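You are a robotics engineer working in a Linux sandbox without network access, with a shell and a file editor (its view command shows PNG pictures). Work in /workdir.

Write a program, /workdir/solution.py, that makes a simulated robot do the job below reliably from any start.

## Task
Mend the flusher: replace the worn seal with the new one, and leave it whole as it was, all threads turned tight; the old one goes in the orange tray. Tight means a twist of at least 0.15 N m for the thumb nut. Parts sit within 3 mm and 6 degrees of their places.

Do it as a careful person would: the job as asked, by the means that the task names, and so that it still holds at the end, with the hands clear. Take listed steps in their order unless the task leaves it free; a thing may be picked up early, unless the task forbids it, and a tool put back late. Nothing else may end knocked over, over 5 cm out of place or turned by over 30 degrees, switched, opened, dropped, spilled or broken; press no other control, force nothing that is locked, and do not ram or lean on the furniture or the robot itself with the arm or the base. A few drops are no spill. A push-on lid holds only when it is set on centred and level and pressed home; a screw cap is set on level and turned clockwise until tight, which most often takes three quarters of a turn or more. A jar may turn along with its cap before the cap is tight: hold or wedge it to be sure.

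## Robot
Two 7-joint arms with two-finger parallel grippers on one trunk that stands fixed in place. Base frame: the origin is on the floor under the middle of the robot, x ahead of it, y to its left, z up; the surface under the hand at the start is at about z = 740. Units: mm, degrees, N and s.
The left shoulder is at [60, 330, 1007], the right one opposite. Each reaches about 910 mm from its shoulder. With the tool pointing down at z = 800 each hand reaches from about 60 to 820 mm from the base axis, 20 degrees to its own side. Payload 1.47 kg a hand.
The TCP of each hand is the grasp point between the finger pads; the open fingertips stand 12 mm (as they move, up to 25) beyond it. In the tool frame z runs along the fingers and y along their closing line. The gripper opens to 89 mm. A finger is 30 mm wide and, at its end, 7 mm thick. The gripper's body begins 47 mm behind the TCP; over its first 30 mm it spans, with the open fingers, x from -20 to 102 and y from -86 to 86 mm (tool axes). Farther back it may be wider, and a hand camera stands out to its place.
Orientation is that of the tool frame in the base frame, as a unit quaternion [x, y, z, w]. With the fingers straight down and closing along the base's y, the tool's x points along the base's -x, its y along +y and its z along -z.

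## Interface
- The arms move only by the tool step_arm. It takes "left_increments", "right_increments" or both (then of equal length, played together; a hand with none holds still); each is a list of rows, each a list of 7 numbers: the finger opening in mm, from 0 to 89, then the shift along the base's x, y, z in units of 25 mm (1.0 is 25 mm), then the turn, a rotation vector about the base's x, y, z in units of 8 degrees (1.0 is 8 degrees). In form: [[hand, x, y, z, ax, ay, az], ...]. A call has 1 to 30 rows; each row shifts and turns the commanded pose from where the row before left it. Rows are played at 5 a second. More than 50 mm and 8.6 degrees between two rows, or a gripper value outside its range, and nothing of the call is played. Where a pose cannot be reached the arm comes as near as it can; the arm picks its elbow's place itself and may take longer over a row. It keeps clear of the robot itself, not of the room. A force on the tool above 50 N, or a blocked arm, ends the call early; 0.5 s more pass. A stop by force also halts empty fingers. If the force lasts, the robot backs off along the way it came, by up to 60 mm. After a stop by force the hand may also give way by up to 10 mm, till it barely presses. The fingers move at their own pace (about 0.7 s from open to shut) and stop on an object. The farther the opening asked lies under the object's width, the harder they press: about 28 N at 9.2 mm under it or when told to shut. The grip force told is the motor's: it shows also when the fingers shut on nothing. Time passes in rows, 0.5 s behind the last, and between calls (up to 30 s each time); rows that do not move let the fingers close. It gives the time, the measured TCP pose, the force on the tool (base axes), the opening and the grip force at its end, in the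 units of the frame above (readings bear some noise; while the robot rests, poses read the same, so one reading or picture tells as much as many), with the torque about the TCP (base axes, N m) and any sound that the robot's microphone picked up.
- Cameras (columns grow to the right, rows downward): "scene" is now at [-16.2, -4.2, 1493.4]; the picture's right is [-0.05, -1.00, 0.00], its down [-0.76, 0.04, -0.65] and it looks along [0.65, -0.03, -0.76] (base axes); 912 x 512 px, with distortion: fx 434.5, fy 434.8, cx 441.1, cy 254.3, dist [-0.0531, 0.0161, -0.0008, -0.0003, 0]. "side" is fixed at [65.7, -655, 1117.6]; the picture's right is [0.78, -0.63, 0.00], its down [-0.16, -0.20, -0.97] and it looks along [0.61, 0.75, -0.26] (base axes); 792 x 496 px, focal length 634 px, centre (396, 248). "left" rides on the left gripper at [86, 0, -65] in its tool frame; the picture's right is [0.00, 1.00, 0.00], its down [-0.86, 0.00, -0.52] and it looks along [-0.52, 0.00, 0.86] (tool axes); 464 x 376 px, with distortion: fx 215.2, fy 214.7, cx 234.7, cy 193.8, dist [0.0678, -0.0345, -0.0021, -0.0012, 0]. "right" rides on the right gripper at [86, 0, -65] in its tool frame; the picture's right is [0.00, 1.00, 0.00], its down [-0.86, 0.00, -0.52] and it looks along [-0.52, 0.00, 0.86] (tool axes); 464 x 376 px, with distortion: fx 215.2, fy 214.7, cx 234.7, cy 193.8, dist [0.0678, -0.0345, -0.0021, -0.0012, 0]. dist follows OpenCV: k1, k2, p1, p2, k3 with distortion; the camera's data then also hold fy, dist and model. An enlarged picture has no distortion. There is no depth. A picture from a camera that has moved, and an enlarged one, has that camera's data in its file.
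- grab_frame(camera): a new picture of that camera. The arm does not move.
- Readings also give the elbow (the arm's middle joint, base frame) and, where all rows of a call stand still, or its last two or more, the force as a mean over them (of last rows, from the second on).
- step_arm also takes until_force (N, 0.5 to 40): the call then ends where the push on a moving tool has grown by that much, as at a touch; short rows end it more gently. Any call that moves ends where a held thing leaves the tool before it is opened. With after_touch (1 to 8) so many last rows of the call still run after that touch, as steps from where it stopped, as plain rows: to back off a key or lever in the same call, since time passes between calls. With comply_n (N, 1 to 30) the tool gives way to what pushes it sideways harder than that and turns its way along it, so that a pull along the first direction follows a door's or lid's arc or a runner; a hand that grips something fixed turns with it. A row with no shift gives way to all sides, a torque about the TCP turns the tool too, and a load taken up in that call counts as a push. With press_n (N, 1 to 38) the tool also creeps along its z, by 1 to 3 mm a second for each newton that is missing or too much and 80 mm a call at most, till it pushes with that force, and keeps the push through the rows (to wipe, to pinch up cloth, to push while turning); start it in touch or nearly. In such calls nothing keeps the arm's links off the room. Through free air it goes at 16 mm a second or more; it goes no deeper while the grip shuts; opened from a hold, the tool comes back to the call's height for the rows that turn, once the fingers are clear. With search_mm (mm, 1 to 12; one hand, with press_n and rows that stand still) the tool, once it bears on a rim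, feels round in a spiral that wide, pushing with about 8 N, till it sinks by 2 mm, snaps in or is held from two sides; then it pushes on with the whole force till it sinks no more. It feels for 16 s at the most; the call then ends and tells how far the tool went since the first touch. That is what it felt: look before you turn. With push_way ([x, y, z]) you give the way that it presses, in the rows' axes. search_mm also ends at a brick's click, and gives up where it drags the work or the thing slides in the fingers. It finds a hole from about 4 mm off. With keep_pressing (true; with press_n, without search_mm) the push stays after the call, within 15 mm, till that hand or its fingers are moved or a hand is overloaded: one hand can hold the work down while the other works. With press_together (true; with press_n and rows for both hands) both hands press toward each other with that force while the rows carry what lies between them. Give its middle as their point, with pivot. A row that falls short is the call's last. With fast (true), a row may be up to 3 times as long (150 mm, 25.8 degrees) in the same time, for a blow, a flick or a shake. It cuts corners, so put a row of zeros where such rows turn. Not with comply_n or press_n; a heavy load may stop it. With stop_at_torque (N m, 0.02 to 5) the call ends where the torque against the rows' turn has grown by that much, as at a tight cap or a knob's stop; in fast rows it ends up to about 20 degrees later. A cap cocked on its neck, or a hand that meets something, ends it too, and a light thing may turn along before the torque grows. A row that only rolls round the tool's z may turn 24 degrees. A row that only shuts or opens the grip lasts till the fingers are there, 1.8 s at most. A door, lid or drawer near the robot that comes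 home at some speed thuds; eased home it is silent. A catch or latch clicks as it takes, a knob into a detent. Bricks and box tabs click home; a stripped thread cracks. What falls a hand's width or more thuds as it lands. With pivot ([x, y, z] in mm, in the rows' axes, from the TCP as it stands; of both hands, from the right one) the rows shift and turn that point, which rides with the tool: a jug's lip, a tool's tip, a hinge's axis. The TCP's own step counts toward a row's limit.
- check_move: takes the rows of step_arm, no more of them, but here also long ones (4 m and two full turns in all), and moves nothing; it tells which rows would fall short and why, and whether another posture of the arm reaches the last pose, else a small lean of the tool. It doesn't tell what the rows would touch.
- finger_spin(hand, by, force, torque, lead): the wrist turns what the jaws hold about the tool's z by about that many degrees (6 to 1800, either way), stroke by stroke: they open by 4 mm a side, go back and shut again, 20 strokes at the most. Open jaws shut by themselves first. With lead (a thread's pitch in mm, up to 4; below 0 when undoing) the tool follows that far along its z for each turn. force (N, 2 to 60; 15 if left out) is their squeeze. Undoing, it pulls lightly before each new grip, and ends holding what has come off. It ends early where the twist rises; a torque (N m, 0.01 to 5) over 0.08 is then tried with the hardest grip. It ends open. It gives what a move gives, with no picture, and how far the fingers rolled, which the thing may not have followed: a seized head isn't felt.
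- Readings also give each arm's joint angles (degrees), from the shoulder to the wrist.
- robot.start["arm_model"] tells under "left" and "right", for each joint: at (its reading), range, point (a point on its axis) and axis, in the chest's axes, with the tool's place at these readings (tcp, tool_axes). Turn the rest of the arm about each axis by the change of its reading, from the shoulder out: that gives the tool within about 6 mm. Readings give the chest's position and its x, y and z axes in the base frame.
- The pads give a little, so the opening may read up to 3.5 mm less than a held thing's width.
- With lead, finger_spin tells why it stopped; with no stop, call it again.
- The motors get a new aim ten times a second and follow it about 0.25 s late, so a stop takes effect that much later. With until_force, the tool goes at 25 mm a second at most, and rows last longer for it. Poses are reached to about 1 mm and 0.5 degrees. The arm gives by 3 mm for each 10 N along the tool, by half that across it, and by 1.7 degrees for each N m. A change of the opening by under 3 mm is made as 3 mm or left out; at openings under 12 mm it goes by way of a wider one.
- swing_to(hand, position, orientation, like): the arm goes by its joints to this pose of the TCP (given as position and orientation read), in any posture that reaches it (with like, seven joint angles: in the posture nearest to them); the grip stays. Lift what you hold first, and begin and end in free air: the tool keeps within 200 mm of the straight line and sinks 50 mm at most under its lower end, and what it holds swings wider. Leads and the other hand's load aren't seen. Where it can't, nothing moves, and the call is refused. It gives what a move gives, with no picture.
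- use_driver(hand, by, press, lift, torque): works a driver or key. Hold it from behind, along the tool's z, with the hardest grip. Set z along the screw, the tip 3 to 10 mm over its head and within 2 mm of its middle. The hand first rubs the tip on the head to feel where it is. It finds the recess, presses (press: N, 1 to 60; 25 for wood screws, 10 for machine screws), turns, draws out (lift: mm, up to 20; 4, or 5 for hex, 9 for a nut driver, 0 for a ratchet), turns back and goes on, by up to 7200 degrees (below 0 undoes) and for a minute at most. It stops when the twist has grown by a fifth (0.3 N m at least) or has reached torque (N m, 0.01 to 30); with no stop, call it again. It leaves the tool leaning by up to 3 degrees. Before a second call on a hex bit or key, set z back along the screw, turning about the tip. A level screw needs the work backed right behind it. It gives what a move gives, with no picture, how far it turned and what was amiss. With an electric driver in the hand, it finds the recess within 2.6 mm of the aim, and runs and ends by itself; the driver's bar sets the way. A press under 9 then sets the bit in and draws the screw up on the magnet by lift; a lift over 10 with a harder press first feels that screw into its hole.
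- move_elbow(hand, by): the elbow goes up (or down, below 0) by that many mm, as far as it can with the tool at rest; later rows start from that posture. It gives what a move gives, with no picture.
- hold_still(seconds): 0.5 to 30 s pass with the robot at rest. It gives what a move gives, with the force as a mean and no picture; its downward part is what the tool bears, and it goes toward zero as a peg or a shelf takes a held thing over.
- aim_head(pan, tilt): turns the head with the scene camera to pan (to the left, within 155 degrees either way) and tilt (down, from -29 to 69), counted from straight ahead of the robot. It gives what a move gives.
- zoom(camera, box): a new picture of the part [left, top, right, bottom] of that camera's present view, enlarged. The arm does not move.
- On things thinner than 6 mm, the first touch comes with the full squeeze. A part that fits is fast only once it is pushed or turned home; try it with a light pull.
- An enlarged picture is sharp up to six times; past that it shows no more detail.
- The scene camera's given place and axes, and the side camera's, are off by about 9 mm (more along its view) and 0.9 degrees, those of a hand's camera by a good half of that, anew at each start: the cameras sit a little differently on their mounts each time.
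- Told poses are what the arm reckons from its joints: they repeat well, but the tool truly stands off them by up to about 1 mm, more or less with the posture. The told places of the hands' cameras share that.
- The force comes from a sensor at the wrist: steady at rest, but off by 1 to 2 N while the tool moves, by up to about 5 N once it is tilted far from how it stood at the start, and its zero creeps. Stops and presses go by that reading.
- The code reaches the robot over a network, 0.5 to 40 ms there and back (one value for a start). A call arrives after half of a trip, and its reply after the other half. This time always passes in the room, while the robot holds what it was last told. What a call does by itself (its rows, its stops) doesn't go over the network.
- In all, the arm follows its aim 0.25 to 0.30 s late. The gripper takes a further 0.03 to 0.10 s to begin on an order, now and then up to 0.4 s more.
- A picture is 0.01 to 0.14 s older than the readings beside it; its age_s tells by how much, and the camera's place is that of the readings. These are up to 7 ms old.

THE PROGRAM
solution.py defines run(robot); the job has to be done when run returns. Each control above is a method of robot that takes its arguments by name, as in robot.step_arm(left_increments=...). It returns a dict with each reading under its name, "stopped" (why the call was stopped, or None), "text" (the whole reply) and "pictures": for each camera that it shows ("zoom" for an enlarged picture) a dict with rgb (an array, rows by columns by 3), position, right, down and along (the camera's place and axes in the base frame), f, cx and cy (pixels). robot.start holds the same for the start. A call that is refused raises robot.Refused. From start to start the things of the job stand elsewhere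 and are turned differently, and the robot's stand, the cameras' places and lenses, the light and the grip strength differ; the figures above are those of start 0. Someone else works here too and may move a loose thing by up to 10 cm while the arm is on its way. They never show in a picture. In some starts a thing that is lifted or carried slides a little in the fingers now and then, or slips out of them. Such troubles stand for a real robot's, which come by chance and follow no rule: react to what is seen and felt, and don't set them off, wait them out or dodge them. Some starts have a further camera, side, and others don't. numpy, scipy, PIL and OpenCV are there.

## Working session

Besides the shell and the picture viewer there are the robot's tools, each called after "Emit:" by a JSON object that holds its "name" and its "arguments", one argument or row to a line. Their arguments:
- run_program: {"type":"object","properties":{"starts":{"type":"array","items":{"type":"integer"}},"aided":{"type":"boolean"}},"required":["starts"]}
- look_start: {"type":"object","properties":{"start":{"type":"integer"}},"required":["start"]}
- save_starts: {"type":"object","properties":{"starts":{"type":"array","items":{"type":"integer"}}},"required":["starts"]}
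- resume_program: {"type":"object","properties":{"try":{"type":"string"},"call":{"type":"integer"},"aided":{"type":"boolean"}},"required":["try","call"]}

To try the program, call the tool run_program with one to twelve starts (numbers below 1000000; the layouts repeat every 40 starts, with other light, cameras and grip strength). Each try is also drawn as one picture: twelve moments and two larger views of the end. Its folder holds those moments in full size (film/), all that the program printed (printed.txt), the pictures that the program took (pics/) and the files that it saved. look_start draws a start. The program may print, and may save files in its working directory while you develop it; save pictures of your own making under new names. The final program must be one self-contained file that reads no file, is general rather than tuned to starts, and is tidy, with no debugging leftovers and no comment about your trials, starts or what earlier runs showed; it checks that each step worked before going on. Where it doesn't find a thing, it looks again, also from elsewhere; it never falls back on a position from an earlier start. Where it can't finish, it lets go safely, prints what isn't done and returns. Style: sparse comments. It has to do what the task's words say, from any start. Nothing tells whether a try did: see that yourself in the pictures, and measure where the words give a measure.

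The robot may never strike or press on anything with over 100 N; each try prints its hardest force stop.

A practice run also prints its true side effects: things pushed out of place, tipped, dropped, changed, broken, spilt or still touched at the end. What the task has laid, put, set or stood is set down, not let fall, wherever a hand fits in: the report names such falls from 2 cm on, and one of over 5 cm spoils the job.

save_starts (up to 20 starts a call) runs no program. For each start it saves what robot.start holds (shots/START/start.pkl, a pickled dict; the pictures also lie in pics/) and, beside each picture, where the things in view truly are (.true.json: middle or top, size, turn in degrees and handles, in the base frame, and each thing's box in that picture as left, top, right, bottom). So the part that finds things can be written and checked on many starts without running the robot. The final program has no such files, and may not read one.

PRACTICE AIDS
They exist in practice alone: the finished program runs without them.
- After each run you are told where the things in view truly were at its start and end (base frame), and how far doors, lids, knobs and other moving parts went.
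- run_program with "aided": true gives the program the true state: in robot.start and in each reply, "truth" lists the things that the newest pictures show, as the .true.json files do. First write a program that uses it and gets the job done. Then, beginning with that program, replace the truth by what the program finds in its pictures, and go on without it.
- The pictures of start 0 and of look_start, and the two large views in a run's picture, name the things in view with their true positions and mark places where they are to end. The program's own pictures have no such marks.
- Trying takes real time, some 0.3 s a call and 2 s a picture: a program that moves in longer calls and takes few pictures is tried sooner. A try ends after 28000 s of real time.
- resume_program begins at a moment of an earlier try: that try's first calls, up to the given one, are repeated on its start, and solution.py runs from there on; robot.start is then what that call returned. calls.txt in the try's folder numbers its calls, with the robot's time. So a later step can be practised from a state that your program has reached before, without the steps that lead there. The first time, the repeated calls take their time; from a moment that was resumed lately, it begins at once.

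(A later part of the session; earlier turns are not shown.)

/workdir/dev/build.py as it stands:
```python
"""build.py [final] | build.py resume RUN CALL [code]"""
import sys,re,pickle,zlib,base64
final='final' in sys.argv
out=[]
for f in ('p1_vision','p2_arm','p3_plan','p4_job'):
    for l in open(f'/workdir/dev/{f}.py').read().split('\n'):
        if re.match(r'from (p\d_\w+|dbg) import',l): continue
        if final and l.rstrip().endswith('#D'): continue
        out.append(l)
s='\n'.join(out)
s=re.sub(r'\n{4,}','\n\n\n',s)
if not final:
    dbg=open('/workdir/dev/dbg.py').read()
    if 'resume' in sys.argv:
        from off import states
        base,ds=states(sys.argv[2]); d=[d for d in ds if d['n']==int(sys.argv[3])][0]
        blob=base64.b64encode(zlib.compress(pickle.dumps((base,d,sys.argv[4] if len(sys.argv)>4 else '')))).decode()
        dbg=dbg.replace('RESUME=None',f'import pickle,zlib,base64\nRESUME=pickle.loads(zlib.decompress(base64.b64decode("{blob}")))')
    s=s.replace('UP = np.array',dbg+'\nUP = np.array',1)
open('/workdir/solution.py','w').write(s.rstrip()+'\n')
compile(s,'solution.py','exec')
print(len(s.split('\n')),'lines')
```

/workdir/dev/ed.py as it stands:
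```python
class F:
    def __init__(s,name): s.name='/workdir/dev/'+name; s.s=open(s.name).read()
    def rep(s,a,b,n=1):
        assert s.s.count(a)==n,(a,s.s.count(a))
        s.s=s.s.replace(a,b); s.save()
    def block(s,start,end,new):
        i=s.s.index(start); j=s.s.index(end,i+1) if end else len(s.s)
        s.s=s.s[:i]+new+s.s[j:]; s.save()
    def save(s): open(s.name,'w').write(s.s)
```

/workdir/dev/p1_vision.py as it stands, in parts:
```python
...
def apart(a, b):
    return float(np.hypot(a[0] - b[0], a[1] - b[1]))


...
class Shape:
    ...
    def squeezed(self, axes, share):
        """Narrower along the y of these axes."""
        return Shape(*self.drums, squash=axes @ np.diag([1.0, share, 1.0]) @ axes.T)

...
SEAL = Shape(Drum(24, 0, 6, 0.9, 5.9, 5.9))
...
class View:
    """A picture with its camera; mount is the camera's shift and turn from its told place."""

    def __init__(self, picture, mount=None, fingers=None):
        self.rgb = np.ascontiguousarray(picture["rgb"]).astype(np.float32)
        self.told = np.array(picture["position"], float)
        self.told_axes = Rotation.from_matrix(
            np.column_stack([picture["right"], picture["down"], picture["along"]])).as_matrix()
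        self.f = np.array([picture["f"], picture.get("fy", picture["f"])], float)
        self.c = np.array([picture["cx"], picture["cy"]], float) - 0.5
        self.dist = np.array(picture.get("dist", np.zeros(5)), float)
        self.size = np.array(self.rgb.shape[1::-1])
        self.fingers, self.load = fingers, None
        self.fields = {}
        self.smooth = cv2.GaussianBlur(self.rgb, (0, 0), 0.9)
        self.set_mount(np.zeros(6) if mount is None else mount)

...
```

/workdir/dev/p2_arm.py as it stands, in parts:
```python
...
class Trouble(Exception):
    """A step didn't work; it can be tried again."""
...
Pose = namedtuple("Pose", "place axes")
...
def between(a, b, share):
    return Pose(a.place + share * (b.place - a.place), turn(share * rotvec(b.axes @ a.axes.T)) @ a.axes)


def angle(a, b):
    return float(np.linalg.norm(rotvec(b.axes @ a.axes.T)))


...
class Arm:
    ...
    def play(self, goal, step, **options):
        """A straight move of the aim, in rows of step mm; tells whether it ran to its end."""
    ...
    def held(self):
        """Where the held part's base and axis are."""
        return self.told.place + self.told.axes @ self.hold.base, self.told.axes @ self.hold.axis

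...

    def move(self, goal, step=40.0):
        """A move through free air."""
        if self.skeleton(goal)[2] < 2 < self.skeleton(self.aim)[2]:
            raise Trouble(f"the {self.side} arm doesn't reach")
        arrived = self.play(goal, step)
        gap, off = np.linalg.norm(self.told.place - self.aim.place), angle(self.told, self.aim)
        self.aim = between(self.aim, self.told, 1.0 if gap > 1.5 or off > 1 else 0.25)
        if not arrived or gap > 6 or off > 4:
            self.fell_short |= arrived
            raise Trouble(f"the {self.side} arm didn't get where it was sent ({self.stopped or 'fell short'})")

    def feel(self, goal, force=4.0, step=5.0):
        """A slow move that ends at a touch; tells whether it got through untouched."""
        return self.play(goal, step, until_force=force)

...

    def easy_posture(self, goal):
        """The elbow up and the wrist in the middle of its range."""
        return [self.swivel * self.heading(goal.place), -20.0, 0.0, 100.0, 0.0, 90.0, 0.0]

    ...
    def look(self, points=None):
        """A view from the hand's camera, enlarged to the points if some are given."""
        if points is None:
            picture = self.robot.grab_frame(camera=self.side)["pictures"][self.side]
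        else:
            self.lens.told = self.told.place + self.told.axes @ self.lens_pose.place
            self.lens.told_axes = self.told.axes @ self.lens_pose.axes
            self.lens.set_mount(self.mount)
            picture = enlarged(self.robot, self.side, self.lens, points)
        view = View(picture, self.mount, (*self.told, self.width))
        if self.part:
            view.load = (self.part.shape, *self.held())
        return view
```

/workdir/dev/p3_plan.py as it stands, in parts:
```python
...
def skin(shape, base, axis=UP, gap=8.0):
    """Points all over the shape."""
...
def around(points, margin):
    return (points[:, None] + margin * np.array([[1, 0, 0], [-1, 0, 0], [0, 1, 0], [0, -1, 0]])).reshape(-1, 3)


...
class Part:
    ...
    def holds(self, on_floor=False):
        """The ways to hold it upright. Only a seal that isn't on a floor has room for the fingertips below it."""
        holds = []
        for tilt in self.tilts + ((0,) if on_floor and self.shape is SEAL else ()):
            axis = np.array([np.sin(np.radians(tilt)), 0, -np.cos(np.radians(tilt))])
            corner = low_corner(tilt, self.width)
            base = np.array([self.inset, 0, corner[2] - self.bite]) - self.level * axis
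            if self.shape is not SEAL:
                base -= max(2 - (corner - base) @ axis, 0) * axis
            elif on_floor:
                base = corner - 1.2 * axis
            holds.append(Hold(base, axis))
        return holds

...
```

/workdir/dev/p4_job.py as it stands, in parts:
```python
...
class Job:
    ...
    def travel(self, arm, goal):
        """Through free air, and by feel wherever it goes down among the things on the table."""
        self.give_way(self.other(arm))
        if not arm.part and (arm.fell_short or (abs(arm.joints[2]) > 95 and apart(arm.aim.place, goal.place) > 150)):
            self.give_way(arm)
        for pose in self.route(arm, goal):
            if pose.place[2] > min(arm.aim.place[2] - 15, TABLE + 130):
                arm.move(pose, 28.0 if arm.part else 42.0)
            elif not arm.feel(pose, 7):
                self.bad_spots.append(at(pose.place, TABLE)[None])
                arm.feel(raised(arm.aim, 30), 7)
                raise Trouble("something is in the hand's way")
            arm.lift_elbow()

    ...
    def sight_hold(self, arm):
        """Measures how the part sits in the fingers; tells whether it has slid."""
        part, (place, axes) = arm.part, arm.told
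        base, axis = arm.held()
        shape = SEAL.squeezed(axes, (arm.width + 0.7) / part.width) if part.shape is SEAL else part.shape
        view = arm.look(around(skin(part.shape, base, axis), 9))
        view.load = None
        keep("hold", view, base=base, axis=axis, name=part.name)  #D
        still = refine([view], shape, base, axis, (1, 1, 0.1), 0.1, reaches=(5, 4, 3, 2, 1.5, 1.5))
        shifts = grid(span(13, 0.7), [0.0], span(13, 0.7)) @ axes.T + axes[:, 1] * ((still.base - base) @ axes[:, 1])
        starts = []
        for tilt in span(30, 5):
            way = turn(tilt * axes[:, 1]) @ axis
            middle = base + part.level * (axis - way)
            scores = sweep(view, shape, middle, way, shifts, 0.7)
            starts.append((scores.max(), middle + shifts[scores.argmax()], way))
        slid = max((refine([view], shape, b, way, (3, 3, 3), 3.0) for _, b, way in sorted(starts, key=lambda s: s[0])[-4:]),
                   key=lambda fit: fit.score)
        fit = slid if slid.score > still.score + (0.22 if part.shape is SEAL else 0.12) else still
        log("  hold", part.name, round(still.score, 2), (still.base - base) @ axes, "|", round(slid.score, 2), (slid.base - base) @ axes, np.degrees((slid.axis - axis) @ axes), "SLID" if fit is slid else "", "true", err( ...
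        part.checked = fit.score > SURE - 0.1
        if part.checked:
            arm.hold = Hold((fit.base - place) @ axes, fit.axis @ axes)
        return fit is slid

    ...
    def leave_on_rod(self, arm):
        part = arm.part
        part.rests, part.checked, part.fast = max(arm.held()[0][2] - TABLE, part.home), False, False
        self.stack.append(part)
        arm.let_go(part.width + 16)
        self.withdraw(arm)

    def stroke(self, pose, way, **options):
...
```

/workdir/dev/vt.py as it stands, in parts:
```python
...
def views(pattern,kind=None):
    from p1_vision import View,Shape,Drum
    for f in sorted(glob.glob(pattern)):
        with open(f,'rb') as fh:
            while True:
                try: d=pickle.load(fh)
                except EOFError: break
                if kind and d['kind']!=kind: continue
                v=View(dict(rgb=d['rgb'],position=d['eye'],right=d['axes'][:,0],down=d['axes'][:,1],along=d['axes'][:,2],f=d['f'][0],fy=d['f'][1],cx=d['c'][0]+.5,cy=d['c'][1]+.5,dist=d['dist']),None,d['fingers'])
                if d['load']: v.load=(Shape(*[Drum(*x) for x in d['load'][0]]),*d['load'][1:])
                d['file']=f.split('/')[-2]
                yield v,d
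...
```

```bash
cd /workdir/dev; cat > /tmp/e7.py <<'E'
from ed import F
v=F('p1_vision.py')
v.rep("mount=None, fingers=None):","mount=None):")
v.rep("self.fingers, self.load = fingers, None","self.fingers = self.load = None")
t=F('vt.py')
t.rep(",None,d['fingers'])\n",",None); v.fingers=d['fingers']\n")
a=F('p2_arm.py')
a.block('''        arrived = self.play(goal, step)''','''            raise Trouble(f"the {self.side} arm didn't''','''        arrived = self.play(goal, step)
        missed = np.linalg.norm(self.told.place - self.aim.place) > 6 or angle(self.told, self.aim) > 4
        self.correct_aim()
        if missed or not arrived:
            self.fell_short |= arrived
''')
a.rep('''    def move(self, goal, step=40.0):''','''    def correct_aim(self):
        """In free air a small gap between aim and reading is mostly noise, a large one isn't."""
        large = np.linalg.norm(self.told.place - self.aim.place) > 1.5 or angle(self.told, self.aim) > 1
        self.aim = between(self.aim, self.told, 1.0 if large else 0.25)

    def move(self, goal, step=40.0):''')
a.rep("""        view = View(picture, self.mount, (*self.told, self.width))
""","""        view = View(picture, self.mount)
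        # the hand settles after a move, and the camera's place is the newest reading
        axes = view.told_axes @ self.lens_pose.axes.T
        self.told = Pose(view.told - axes @ self.lens_pose.place, axes)
        self.correct_aim()
        view.fingers = (*self.told, self.width)
""")
a.rep('''    def easy_posture(self, goal):''','''    def twisted(self):
        return abs(self.joints[2]) > 95 or abs(self.joints[4]) > 110

    def easy_posture(self, goal):''')
j=F('p4_job.py')
j.rep("""        part, (place, axes) = arm.part, arm.told
        base, axis = arm.held()
        shape = SEAL.squeezed(axes, (arm.width + 0.7) / part.width) if part.shape is SEAL else part.shape
        view = arm.look(around(skin(part.shape, base, axis), 9))
        view.load = None
""","""        part = arm.part
        view = arm.look(around(skin(part.shape, *arm.held()), 9))
        view.load = None
        (place, axes), (base, axis) = arm.told, arm.held()
        shape = SEAL.squeezed(axes, (arm.width + 0.7) / part.width) if part.shape is SEAL else part.shape
""")
j.rep("""        if not arm.part and (arm.fell_short or (abs(arm.joints[2]) > 95 and apart(arm.aim.place, goal.place) > 150)):
""","""        moves_on = apart(arm.aim.place, goal.place) > 100 or angle(arm.aim, goal) > 15
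        if not arm.part and (arm.fell_short or (arm.twisted() and moves_on)):
""")
p=F('p3_plan.py')
p.rep("for tilt in self.tilts + ((0,) if on_floor and self.shape is SEAL else ()):","for tilt in (38, 46, 0) if on_floor and self.shape is SEAL else self.tilts:")
E
PYTHONPATH=. python3 /tmp/e7.py; python3 build.py; sed -n '/def move/,/def feel/p' p2_arm.py; grep -n "View(" *.py | grep -v '^t[0-9]\|^cur' | cut -c1-140
```

```text
1700 lines
    def move(self, goal, step=40.0):
        """A move through free air."""
        if self.skeleton(goal)[2] < 2 < self.skeleton(self.aim)[2]:
            raise Trouble(f"the {self.side} arm doesn't reach")
        arrived = self.play(goal, step)
        missed = np.linalg.norm(self.told.place - self.aim.place) > 6 or angle(self.told, self.aim) > 4
        self.correct_aim()
        if missed or not arrived:
            self.fell_short |= arrived
            raise Trouble(f"the {self.side} arm didn't get where it was sent ({self.stopped or 'fell short'})")

    def feel(self, goal, force=4.0, step=5.0):
fitshapes.py:28:        v=View(pic,m); name=lambda t:[k for k in order if k in t][0]
layouts.py:10:    b=leaflet_in(View(st['pictures']['scene']),fl)
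p2_arm.py:72:        self.lens = View(robot.start["pictures"][side])
p2_arm.py:209:        view = View(picture, self.mount)
p4_job.py:131:            view = View(self.robot.grab_frame(camera="scene")["pictures"]["scene"])
vt.py:23:                v=View(dict(rgb=d['rgb'],position=d['eye'],right=d['axes'][:,0],down=d['axes'][:,1],along=d['axes'][:,2],f=d['f'][0
```

```bash
cd /workdir/dev; cat > /tmp/e8.py <<'E'
from ed import F
a=F('p2_arm.py')
a.block('''            if self.stopped or count <= 30:''','''            self.aim = self.told
''','''            due = between(self.aim, goal, min(30 / count, 1))
            if not self.stopped and (np.linalg.norm(self.told.place - due.place) > 7 or angle(self.told, due) > 4):
                self.stopped, self.fell_short = "fell short", True
            if self.stopped or count <= 30:
                break
''')
a.block('''        arrived = self.play(goal, step)''','''    def feel(''','''        if not self.play(goal, step):
            raise Trouble(f"the {self.side} arm didn't get where it was sent ({self.stopped})")
        self.correct_aim()

''')
E
PYTHONPATH=. python3 /tmp/e8.py; python3 build.py; sed -n '/def play/,/def held/p' p2_arm.py;  OMP_NUM_THREADS=1 python3 dry.py 'range(40)' | grep -v ' ok .*\[\]'
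```

```text
1697 lines
    def play(self, goal, step, **options):
        """A straight move of the aim, in rows of step mm; tells whether it ran to its end."""
        while True:
            shift, spin = goal.place - self.aim.place, rotvec(goal.axes @ self.aim.axes.T)
            count = int(max(1, np.ceil(np.linalg.norm(shift) / step - 1e-6), np.ceil(np.linalg.norm(spin) / 8)))
            row = [float(n) for n in (self.opening, *(shift / count / 25), *(spin / count / 8))]
            self.read(self.robot.step_arm(**{self.side + "_increments": [row] * min(count, 30)}, **options))
            due = between(self.aim, goal, min(30 / count, 1))
            if not self.stopped and (np.linalg.norm(self.told.place - due.place) > 7 or angle(self.told, due) > 4):
                self.stopped, self.fell_short = "fell short", True
            if self.stopped or count <= 30:
                break
            self.aim = self.told
        on_line = self.aim.place + unit(shift) * ((self.told.place - self.aim.place) @ unit(shift))
        if not self.stopped:
            self.aim = goal
        elif np.linalg.norm(on_line - self.told.place) < 2 and np.linalg.norm(spin) < 1:
            self.aim = Pose(on_line, goal.axes)
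        else:
            self.aim = self.told
        self.check_hold()
        return not self.stopped

    def held(self):
```

```bash
cd /workdir; ls; ls dev; wc -l dev/p*.py solution.py; ls runs | tail -20
```

```text
dev
pics
runs
shots
solution.py
start0
__pycache__
build.py
cur.py
dbg.py
dry.py
ed.py
fitshapes.py
hand.pkl
layouts.pkl
layouts.py
lib.py
m0.png
m1.png
mont.py
off.py
p1_vision.py
p2_arm.py
p3_plan.py
p4_job.py
summ.py
t1.py
t10.py
t11.py
t12.py
t13.py
t14.py
t15.py
t16.py
t17.py
t2.py
t3.py
t4.py
t5.py
t6.py
t7.py
t8.py
t9.py
v.png
vt.py
   414 dev/p1_vision.py
   214 dev/p2_arm.py
   212 dev/p3_plan.py
   786 dev/p4_job.py
  1696 solution.py
  3322 total
023_start49
023_start54
023_start55
023_start57
023_start58
023_start60
023_start61
024_start50
024_start53
024_start54
024_start62
024_start63
024_start66
024_start67
024_start68
024_start71
024_start72
024_start76
024_start79
025_start0
```

```bash
cd /workdir/dev; cat build.py; cat p1_vision.py
```

```text
"""build.py [final] | build.py resume RUN CALL [code]"""
import sys,re,pickle,zlib,base64
final='final' in sys.argv
out=[]
for f in ('p1_vision','p2_arm','p3_plan','p4_job'):
    for l in open(f'/workdir/dev/{f}.py').read().split('\n'):
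        if re.match(r'from (p\d_\w+|dbg) import',l): continue
        if final and l.rstrip().endswith('#D'): continue
        out.append(l)
s='\n'.join(out)
s=re.sub(r'\n{4,}','\n\n\n',s)
if not final:
    dbg=open('/workdir/dev/dbg.py').read()
    if 'resume' in sys.argv:
        from off import states
        base,ds=states(sys.argv[2]); d=[d for d in ds if d['n']==int(sys.argv[3])][0]
        blob=base64.b64encode(zlib.compress(pickle.dumps((base,d,sys.argv[4] if len(sys.argv)>4 else '')))).decode()
        dbg=dbg.replace('RESUME=None',f'import pickle,zlib,base64\nRESUME=pickle.loads(zlib.decompress(base64.b64decode("{blob}")))')
    s=s.replace('UP = np.array',dbg+'\nUP = np.array',1)
open('/workdir/solution.py','w').write(s.rstrip()+'\n')
compile(s,'solution.py','exec')
print(len(s.split('\n')),'lines')
"""Mend the flusher: take it apart, change the seal, build it up again."""
from collections import namedtuple

import cv2
import numpy as np
from scipy.spatial import cKDTree
from scipy.spatial.transform import Rotation

UP = np.array([0.0, 0.0, 1.0])
TABLE = 740.0


def unit(v):
    v = np.asarray(v, float)
    return v / np.maximum(np.linalg.norm(v, axis=-1, keepdims=True), 1e-9)


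def turn(degrees):
    return cv2.Rodrigues(np.radians(np.asarray(degrees, float)))[0]


def rotvec(matrix):
    return Rotation.from_matrix(matrix).as_rotvec(degrees=True)


def at(p, z):
    return np.array([p[0], p[1], z], float)


def apart(a, b):
    return float(np.hypot(a[0] - b[0], a[1] - b[1]))


def lean(axis):
    return float(np.degrees(np.arccos(np.clip(axis[2], -1, 1))))


def frame_of(axis):
    side = unit(np.cross([0, 1, 0] if abs(axis[1]) < 0.9 else [1, 0, 0], axis))
    return np.column_stack([side, np.cross(axis, side), axis])


def grid(*ranges):
    return np.stack(np.meshgrid(*ranges, indexing="ij"), -1).reshape(-1, len(ranges))


def span(reach, step):
    n = int(round(reach / step))
    return np.arange(-n, n + 1) * float(step)


# ---------------------------------------------------------------- shapes

# bore and mouth: the radii of the holes in its upper and its lower face
Drum = namedtuple("Drum", "r low high bevel bore mouth", defaults=(0.0, 0.0, 0.0))


class Shape:
    """A round body as a stack of drums, from the middle of its underside; screens only hide its edges."""

    def __init__(self, *drums, screens=(), squash=np.eye(3)):
        self.drums, self.screens, self.squash = drums, screens, squash
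        self.height = max(d.high for d in drums)
        self.radius = max(d.r for d in drums)
        self.brim = max((d.high for d in drums if d.r > 20), default=0)

    def __add__(self, other):
        return Shape(*self.drums, *other.drums)

    def raised(self, z):
        return Shape(*(d._replace(low=d.low + z, high=d.high + z) for d in self.drums))

    def amid(self, other):
        return Shape(*self.drums, screens=other.drums)

    def squeezed(self, axes, share):
        """Narrower along the y of these axes."""
        return Shape(*self.drums, squash=axes @ np.diag([1.0, share, 1.0]) @ axes.T)

    def hides(self, points, eye):
        way = eye - points
        rise = np.where(np.abs(way[:, 2]) < 1e-6, 1e-6, way[:, 2])
        nearest = -(points[:, :2] * way[:, :2]).sum(1) / ((way[:, :2] ** 2).sum(1) + 1e-9)
        z = points[:, 2] + 0.05 * np.sign(rise)
        hidden = np.zeros(len(points), bool)
        for d in self.drums + self.screens:
            for r, low, high in ((d.r, d.low + d.bevel, d.high - d.bevel), (d.r - d.bevel, d.low, d.high)):
                a, b = (low - z) / rise, (high - z) / rise
                first, last = np.maximum(np.minimum(a, b), 0), np.maximum(a, b)
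                t = np.clip(nearest, first, last)[:, None]
                hidden |= (last > first) & (np.linalg.norm(points[:, :2] + t * way[:, :2], axis=1) < r - 0.05)
        return hidden

    def outline(self, base, axis, eye, gap):
        """Points and tangents of the edges that can be seen from the eye."""
        frame = frame_of(axis)
        eye = (eye - base) @ frame
        points, tangents = [], []
        for d in self.drums:
            rims = {(d.mouth, d.low), (d.r, d.low + d.bevel), (d.r, d.high - d.bevel), (d.r - d.bevel, d.high),
                    (d.bore, d.high)}
            for r, z in sorted(rims):
                if r > 0:
                    a = np.linspace(0, 2 * np.pi, max(12, int(2 * np.pi * np.sqrt(12 * r) / gap)), endpoint=False)
                    points.append(np.column_stack([r * np.cos(a), r * np.sin(a), np.full(len(a), z)]))
                    tangents.append(np.column_stack([-np.sin(a), np.cos(a), 0 * a]))
            away = np.hypot(*eye[:2])
            if away > 1.2 * d.r:
                z = np.arange(d.low + d.bevel + gap / 2, d.high - d.bevel, 1.5 * gap)
                for a in np.arctan2(eye[1], eye[0]) + np.array([1, -1]) * np.arccos(d.r / away):
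                    points.append(np.column_stack([0 * z + d.r * np.cos(a), 0 * z + d.r * np.sin(a), z]))
                    tangents.append(np.tile(UP, (len(z), 1)))
        points, tangents = np.vstack(points), np.vstack(tangents)
        seen = ~self.hides(points, eye)
        return base + points[seen] @ frame.T @ self.squash, tangents[seen] @ frame.T @ self.squash


SEAT = Shape(Drum(56, 0, 18, 2), Drum(34.7, 31, 35), Drum(25.25, 35, 41, 1.7), Drum(16, 41, 50), Drum(4, 50, 146, 1.2))
SEAL = Shape(Drum(24, 0, 6, 0.9, 5.9, 5.9))
TUBE = Shape(Drum(22, 0, 4, 0, 0, 4.9), Drum(16, 4, 16), Drum(12, 16, 54, 1.2, 4.9))
FLOAT = Shape(Drum(22, 0, 28, 2, 12.75, 12.75))
CAGE = Shape(Drum(29, 0, 83, 1.25, 4.8, 26))
NUT = Shape(Drum(14.6, 0, 12, 0.5, 4.6, 4.6))
CAP = Shape(Drum(11, 0, 17, 1.2, 0, 4.2))


# ---------------------------------------------------------------- pictures

def fingertip(opening):
    """How far the fingertips stand beyond the TCP."""
    return float(np.interp(opening, [0, 22, 30, 45, 58, 75, 89], [25.0, 25.3, 25.0, 23.7, 21.7, 17.4, 12.7]))


class View:
    """A picture with its camera; mount is the camera's shift and turn from its told place."""

    def __init__(self, picture, mount=None):
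        self.rgb = np.ascontiguousarray(picture["rgb"]).astype(np.float32)
        self.told = np.array(picture["position"], float)
        self.told_axes = Rotation.from_matrix(
            np.column_stack([picture["right"], picture["down"], picture["along"]])).as_matrix()
        self.f = np.array([picture["f"], picture.get("fy", picture["f"])], float)
        self.c = np.array([picture["cx"], picture["cy"]], float) - 0.5
        self.dist = np.array(picture.get("dist", np.zeros(5)), float)
        self.size = np.array(self.rgb.shape[1::-1])
        self.fingers = self.load = None
        self.fields = {}
        self.smooth = cv2.GaussianBlur(self.rgb, (0, 0), 0.9)
        self.set_mount(np.zeros(6) if mount is None else mount)

    def set_mount(self, mount):
        self.eye = self.told + self.told_axes @ mount[:3]
        self.axes = self.told_axes @ turn(mount[3:])

    def project(self, points):
        q = (points - self.eye) @ self.axes
        depth = np.maximum(q[..., 2], 1e-3)
        x, y = q[..., 0] / depth, q[..., 1] / depth
        if self.dist.any():
            k1, k2, p1, p2, k3 = self.dist
            r2 = np.minimum(x * x + y * y, 2.5)
            s = 1 + r2 * (k1 + r2 * (k2 + r2 * k3))
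            x, y = x * s + 2 * p1 * x * y + p2 * (r2 + 2 * x * x), y * s + p1 * (r2 + 2 * y * y) + 2 * p2 * x * y
        return np.stack([x, y], -1) * self.f + self.c

    def on_level(self, pixel, z):
        lens = np.array([[self.f[0], 0, self.c[0]], [0, self.f[1], self.c[1]], [0, 0, 1]])
        ray = self.axes @ np.append(cv2.undistortPoints(np.array([[pixel]], float), lens, self.dist), 1)
        return self.eye + ray * (z - self.eye[2]) / min(ray[2], -1e-3)

    def scale(self, point):
        """Pixels a millimetre."""
        return self.f[0] / max((point - self.eye) @ self.axes[:, 2], 20)

    def inside(self, pixels, margin=2):
        return ((pixels >= margin) & (pixels < self.size - 1 - margin)).all(-1)

    def behind_hand(self, points):
        hidden = np.zeros(len(points), bool)
        if self.load is not None:
            shape, base, axis = self.load
            hidden |= shape.hides((points - base) @ frame_of(axis), (self.eye - base) @ frame_of(axis))
        if self.fingers is not None:
            place, axes, opening = self.fingers
            p, eye = (points - place) @ axes, (self.eye - place) @ axes
            for x in np.linspace(-15, 15, 7):
                t = (x - p[:, 0]) / np.where(np.abs(eye[0] - p[:, 0]) < 1e-3, 1e-3, eye[0] - p[:, 0])
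                q = p + t[:, None] * (eye - p)
                out = np.abs(q[:, 1]) - opening / 2
                hidden |= (t > 0) & (t < 1) & (q[:, 2] < fingertip(opening)) & (out > 0.3) & (out < 16)
        return hidden

    def edges_of(self, shape, base, axis, gap):
        """The shape's edge points, their pixels and their normals in the picture."""
        points, tangents = shape.outline(base, axis, self.eye, gap)
        pixels = self.project(points)
        way = unit(self.project(points + 0.2 * tangents) - pixels)
        seen = ~self.behind_hand(points)
        return points[seen], pixels[seen], np.column_stack([-way[:, 1], way[:, 0]])[seen]

    def field(self, blur):
        """Each pixel's edge direction as a doubled angle, of length 1 on a clear edge."""
        blur = round(max(blur, 0.8) * 4) / 4
        if blur not in self.fields:
            soft = cv2.GaussianBlur(self.rgb, (0, 0), blur)
            gx, gy = (cv2.Sobel(soft, cv2.CV_32F, i, 1 - i) * (blur / 8) for i in (1, 0))
            xx, xy, yy = (gx * gx).sum(2), (gx * gy).sum(2), (gy * gy).sum(2)
            floor = 6.0 + 6 * np.median((xx + yy)[::3, ::3])
            self.fields[blur] = ((xx - yy + 2j * xy) / (xx + yy + floor)).astype(np.complex64)
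        return self.fields[blur]

    def agreement(self, pixels, normals, blur):
        ij = np.clip(np.rint(pixels), 0, self.size - 1).astype(int)
        value = (self.field(blur)[ij[..., 1], ij[..., 0]] * (normals[..., 0] - 1j * normals[..., 1]) ** 2).real
        return value * self.inside(pixels)

    def offsets(self, pixels, normals, reach):
        """How far along each normal the nearest good edge lies, and how clear it is."""
        steps = span(reach + 1.5, 0.5)
        line = (pixels[:, None] + steps[:, None] * normals[:, None]).astype(np.float32)
        colour = cv2.remap(self.smooth, line[..., 0], line[..., 1], cv2.INTER_CUBIC, borderMode=cv2.BORDER_REPLICATE)
        slope = np.linalg.norm(colour[:, 2:] - colour[:, :-2], axis=2)
        before, middle, after = slope[:, :-2], slope[:, 1:-1], slope[:, 2:]
        steps = steps[2:-2]
        clear = np.clip(self.agreement(line[:, 2:-2], normals[:, None], 1.0), 0, 1)
        merit = ((middle >= before) & (middle > after)) * clear * middle ** 0.3 * np.exp(-(steps / reach) ** 2)
        k, n = merit.argmax(1), np.arange(len(pixels))
        bend = np.minimum(before[n, k] - 2 * middle[n, k] + after[n, k], -1e-6)
        fine = np.clip(0.25 * (before[n, k] - after[n, k]) / bend, -0.25, 0.25)
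        return steps[k] + fine, clear[n, k] * (merit[n, k] > 0)

    def colour_at(self, points):
        ij = np.clip(np.rint(self.project(points)), 0, self.size - 1).astype(int)
        return self.smooth[ij[..., 1], ij[..., 0]]


Fit = namedtuple("Fit", "base axis score mount")


def sweep(view, shape, base, axis, shifts, step):
    """How well the shape's edges agree with the picture at each shift from base."""
    scale = view.scale(base)
    points, _, normals = view.edges_of(shape, base, axis, max(3.0, shape.radius / 6))
    if len(points) < 12:
        return np.zeros(len(shifts))
    scores = []
    for part in np.array_split(shifts, 1 + len(shifts) * len(points) // 150000):
        pixels = view.project(points + part[:, None])
        count = np.maximum(view.inside(pixels).sum(1), 0.6 * len(points))
        scores.append(view.agreement(pixels, normals, 0.5 * step * scale).sum(1) / count)
    return np.concatenate(scores)


def refine(views, shape, base, axis=UP, give=(5, 5, 0), tip=0.0, mount=None, loose=0.0, reaches=(4, 3, 2, 1.5, 1.5)):
    """Least squares on edges. give (mm), tip (degrees) and loose (the mount) say how far each may be off."""
    sigma = np.concatenate([give, [tip] * 3, loose * np.array([3.5, 3.5, 3.5, 0.4, 0.4, 0.4])])
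    x = np.zeros(12)
    if loose:
        x[6:] = mount
    score = 0.0
    for reach in reaches:
        rows, misses, weights, hits = [], [], [], []
        here, way = base + x[:3], turn(x[3:6]) @ axis
        for view in views:
            if loose:
                view.set_mount(x[6:])
            points, pixels, normals = view.edges_of(shape, here, way, 1.2)
            seen = view.inside(pixels, 4)
            if seen.sum() < 20:
                continue
            points, pixels, normals = points[seen], pixels[seen], normals[seen]
            zoom = max(1.0, 0.2 * view.scale(here + shape.height / 2 * way))
            miss, clear = view.offsets(pixels, normals, reach * zoom)
            miss = miss / zoom
            q = (points - view.eye) @ view.axes
            g = np.column_stack([normals, -(normals * q[:, :2]).sum(1) / q[:, 2]]) * view.f[0] / q[:, 2:] / zoom
            world = g @ view.axes.T
            rows.append(np.hstack([world, np.radians(np.cross(points - here, world)), -g, np.radians(np.cross(g, q))]))
            misses.append(miss)
            weights.append(clear * 120 / len(miss))
            hits.append(np.mean(clear * np.exp(-(miss / 1.3) ** 2)))
        if not rows:
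            return Fit(here, way, 0.0, mount)
        rows, misses, weights = np.vstack(rows) * sigma, np.concatenate(misses), np.concatenate(weights)
        held = np.divide(x, sigma, out=np.zeros(12), where=sigma > 0)
        change = np.zeros(12)
        for _ in range(4):
            w = weights / (1 + ((misses - rows @ change) / (0.4 * reach)) ** 2)
            change = np.linalg.solve(rows.T @ (rows * w[:, None]) + np.eye(12), rows.T @ (w * misses) - held)
        x += change * sigma
        score = float(np.mean(hits))
    return Fit(base + x[:3], turn(x[3:6]) @ axis, score, x[6:] if loose else mount)


def search(view, shape, centre, radius, depth=0.0, axis=UP, tip=0.0, keep=3):
    """Fits of the shape within radius of centre and depth of its height, the best first."""
    step = max(1.0, 1.3 / view.scale(centre), radius / 90)
    tile = min(radius, 24.0)
    local = grid(span(tile, step), span(tile, step), span(depth, 1.5 * step))
    places, scores = [], []
    for shift in grid(*[span(np.ceil(radius / (2 * tile) - 0.5) * 2 * tile, 2 * tile)] * 2, [0.0]):
        ends = view.project(centre + shift + np.outer([0, shape.height], axis))
        if np.linalg.norm(shift) < radius + 1.42 * tile and view.inside(ends, -tile * view.scale(centre)).any():
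            places.append(centre + shift + local)
            scores.append(sweep(view, shape, centre + shift, axis, local, step))
    if not places:
        return []
    places, scores = np.vstack(places), np.concatenate(scores)
    fits = []
    for _ in range(keep):
        best = places[scores.argmax()]
        scores[np.linalg.norm(places - best, axis=1) < 3 * step] = -1
        near = grid(*[span(1.5 * step, step / 3)] * 2, span(min(depth, 1.5 * step), step / 2))
        best = best + near[sweep(view, shape, best, axis, near, step / 3).argmax()]
        fits.append(refine([view], shape, best, axis, (5, 5, min(depth, 5)), tip))
    return sorted(fits, key=lambda fit: -fit.score)


# ---------------------------------------------------------------- colours, tray, leaflet and table

# lowest hue, highest hue, lowest saturation
COLOURS = {"blue": (203, 232, 0.42), "green": (85, 145, 0.42), "yellow": (36, 62, 0.55),
           "orange": (15, 36, 0.52), "red": (345, 373, 0.5)}


def coloured(rgb, colour, glare=0.0):
    hsv = cv2.cvtColor(np.clip(rgb, 0, 255).reshape(-1, 1, 3) / np.float32(255), cv2.COLOR_RGB2HSV)
    hue, saturation, value = np.moveaxis(hsv.reshape(rgb.shape), -1, 0)
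    if colour == "dark":
        return (saturation < 0.45) & (value < 0.52)
    if colour == "white":
        return (saturation < 0.3) & (value > 0.2)
    low, high, least = COLOURS[colour]
    return ((hue - low) % 360 < high - low) & (saturation > least - glare) & (value > 0.13)


def patches(view, colour, z, area):
    """Places at height z of the colour's patches that are about that large (mm2), the likeliest first."""
    mask = cv2.morphologyEx(coloured(view.smooth, colour).astype(np.uint8), cv2.MORPH_CLOSE, np.ones((3, 3)))
    count, _, stats, middles = cv2.connectedComponentsWithStats(mask)
    found = []
    for i in range(1, count):
        if stats[i, 4] >= 6:
            place = view.on_level(middles[i], z)
            misfit = abs(np.log(stats[i, 4] / view.scale(place) ** 2 / area))
            if misfit < 1.0 and 150 < place[0] < 1000 and abs(place[1]) < 850:
                found.append((misfit, place))
    return [place for _, place in sorted(found, key=lambda item: item[0])]


def from_above(view, centre, reach, step):
    """The picture laid on the level of centre: places, colours and what is in view."""
    side = span(reach, step)
    places = (centre + grid(side, side, [0.0])).reshape(len(side), len(side), 3)
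    pixels = view.project(places).astype(np.float32)
    return places, cv2.remap(view.smooth, pixels[..., 0], pixels[..., 1], cv2.INTER_LINEAR), view.inside(pixels)


def tray_in(view, near, reach):
    """The middle of what shows of the orange tray, at its floor, and whether that is all of it."""
    places, rgb, seen = from_above(view, at(near, TABLE + 20), reach + 100, 2.0)
    mask = cv2.morphologyEx((coloured(rgb, "orange") & seen).astype(np.uint8), cv2.MORPH_OPEN, np.ones((4, 4)))
    _, labels, stats, _ = cv2.connectedComponentsWithStats(mask)
    points = places[(mask > 0) & (stats[labels, 4] > 100)][:, :2]
    if len(points) < 400:
        return None, False
    points = points[np.linalg.norm(points - np.median(points, axis=0), axis=1) < 135]
    middle, sides, _ = cv2.minAreaRect(points.astype(np.float32))
    return at(middle, TABLE + 4), 110 < min(sides) and max(sides) < 160


LEAFLET = np.array([[0, -210, 2], [0, 210, 2], [152, 210, 264], [152, -210, 264]], float)


def leaflet_in(view, flusher):
    """The place and heading of the leaflet's leaning board, which faces the flusher."""
    sides = np.roll(LEAFLET, -1, 0) - LEAFLET
    points = (LEAFLET[:, None] + np.linspace(0.05, 0.95, 10)[:, None] * sides[:, None]).reshape(-1, 3)

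    def rate(places, heading, blur):
        pixels = view.project(places[:, None] + points @ turn(heading * UP).T).reshape(len(places), 4, 10, 2)
        way = unit(pixels[:, :, -1:] - pixels[:, :, :1])
        return view.agreement(pixels, np.stack([-way[..., 1], way[..., 0]], -1), blur).mean((1, 2))

    rough = []
    for heading in range(0, 360, 3):
        places = at(flusher, TABLE) + grid(np.arange(70.0, 520, 10), span(400, 12), [0.0]) @ turn(heading * UP).T
        places = places[(places[:, 0] > 250) & (places[:, 0] < 1100)]
        if len(places):
            scores = rate(places, heading, 2.5)
            rough += [(scores[i], heading, places[i]) for i in np.argsort(-scores)[:4]]
    best = (0.0, 0.0, None)
    for _, heading, place in sorted(rough, key=lambda item: -item[0])[:40]:
        places = place + grid(span(15, 3), span(15, 3), [0.0])
        for h in heading + span(2, 1):
            scores = rate(places, h, 1.0)
            best = max(best, (scores.max(), h, places[scores.argmax()]), key=lambda item: item[0])
    return (best[2], best[1]) if best[0] > 0.33 else None


def bare_table(view, near):
    """Places on the table, and for each how far the nearest thing, edge or hidden spot is."""
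    step = 5.0
    places, rgb, seen = from_above(view, np.array([600.0, 0.0, TABLE]), 850, step)
    log = np.log(rgb + 8)
    tint = log - log.mean(2, keepdims=True)
    close = np.linalg.norm(places - at(near, TABLE), axis=2) < 250
    light = log.mean(2) - np.median(log.mean(2)[close & seen])
    mask = seen & (np.linalg.norm(tint - np.median(tint[close & seen], axis=0), axis=2) < 0.055)
    mask = cv2.medianBlur((mask & (light > -0.95) & (light < 0.4)).astype(np.uint8), 3)
    _, labels = cv2.connectedComponents(cv2.morphologyEx(mask, cv2.MORPH_OPEN, np.ones((5, 5))))
    table = labels == 1 + np.bincount(labels[close], minlength=2)[1:].argmax()
    room = step * cv2.distanceTransform(table.astype(np.uint8), cv2.DIST_L2, 5)
    return places[::4, ::4].reshape(-1, 3), room[::4, ::4].ravel()
```

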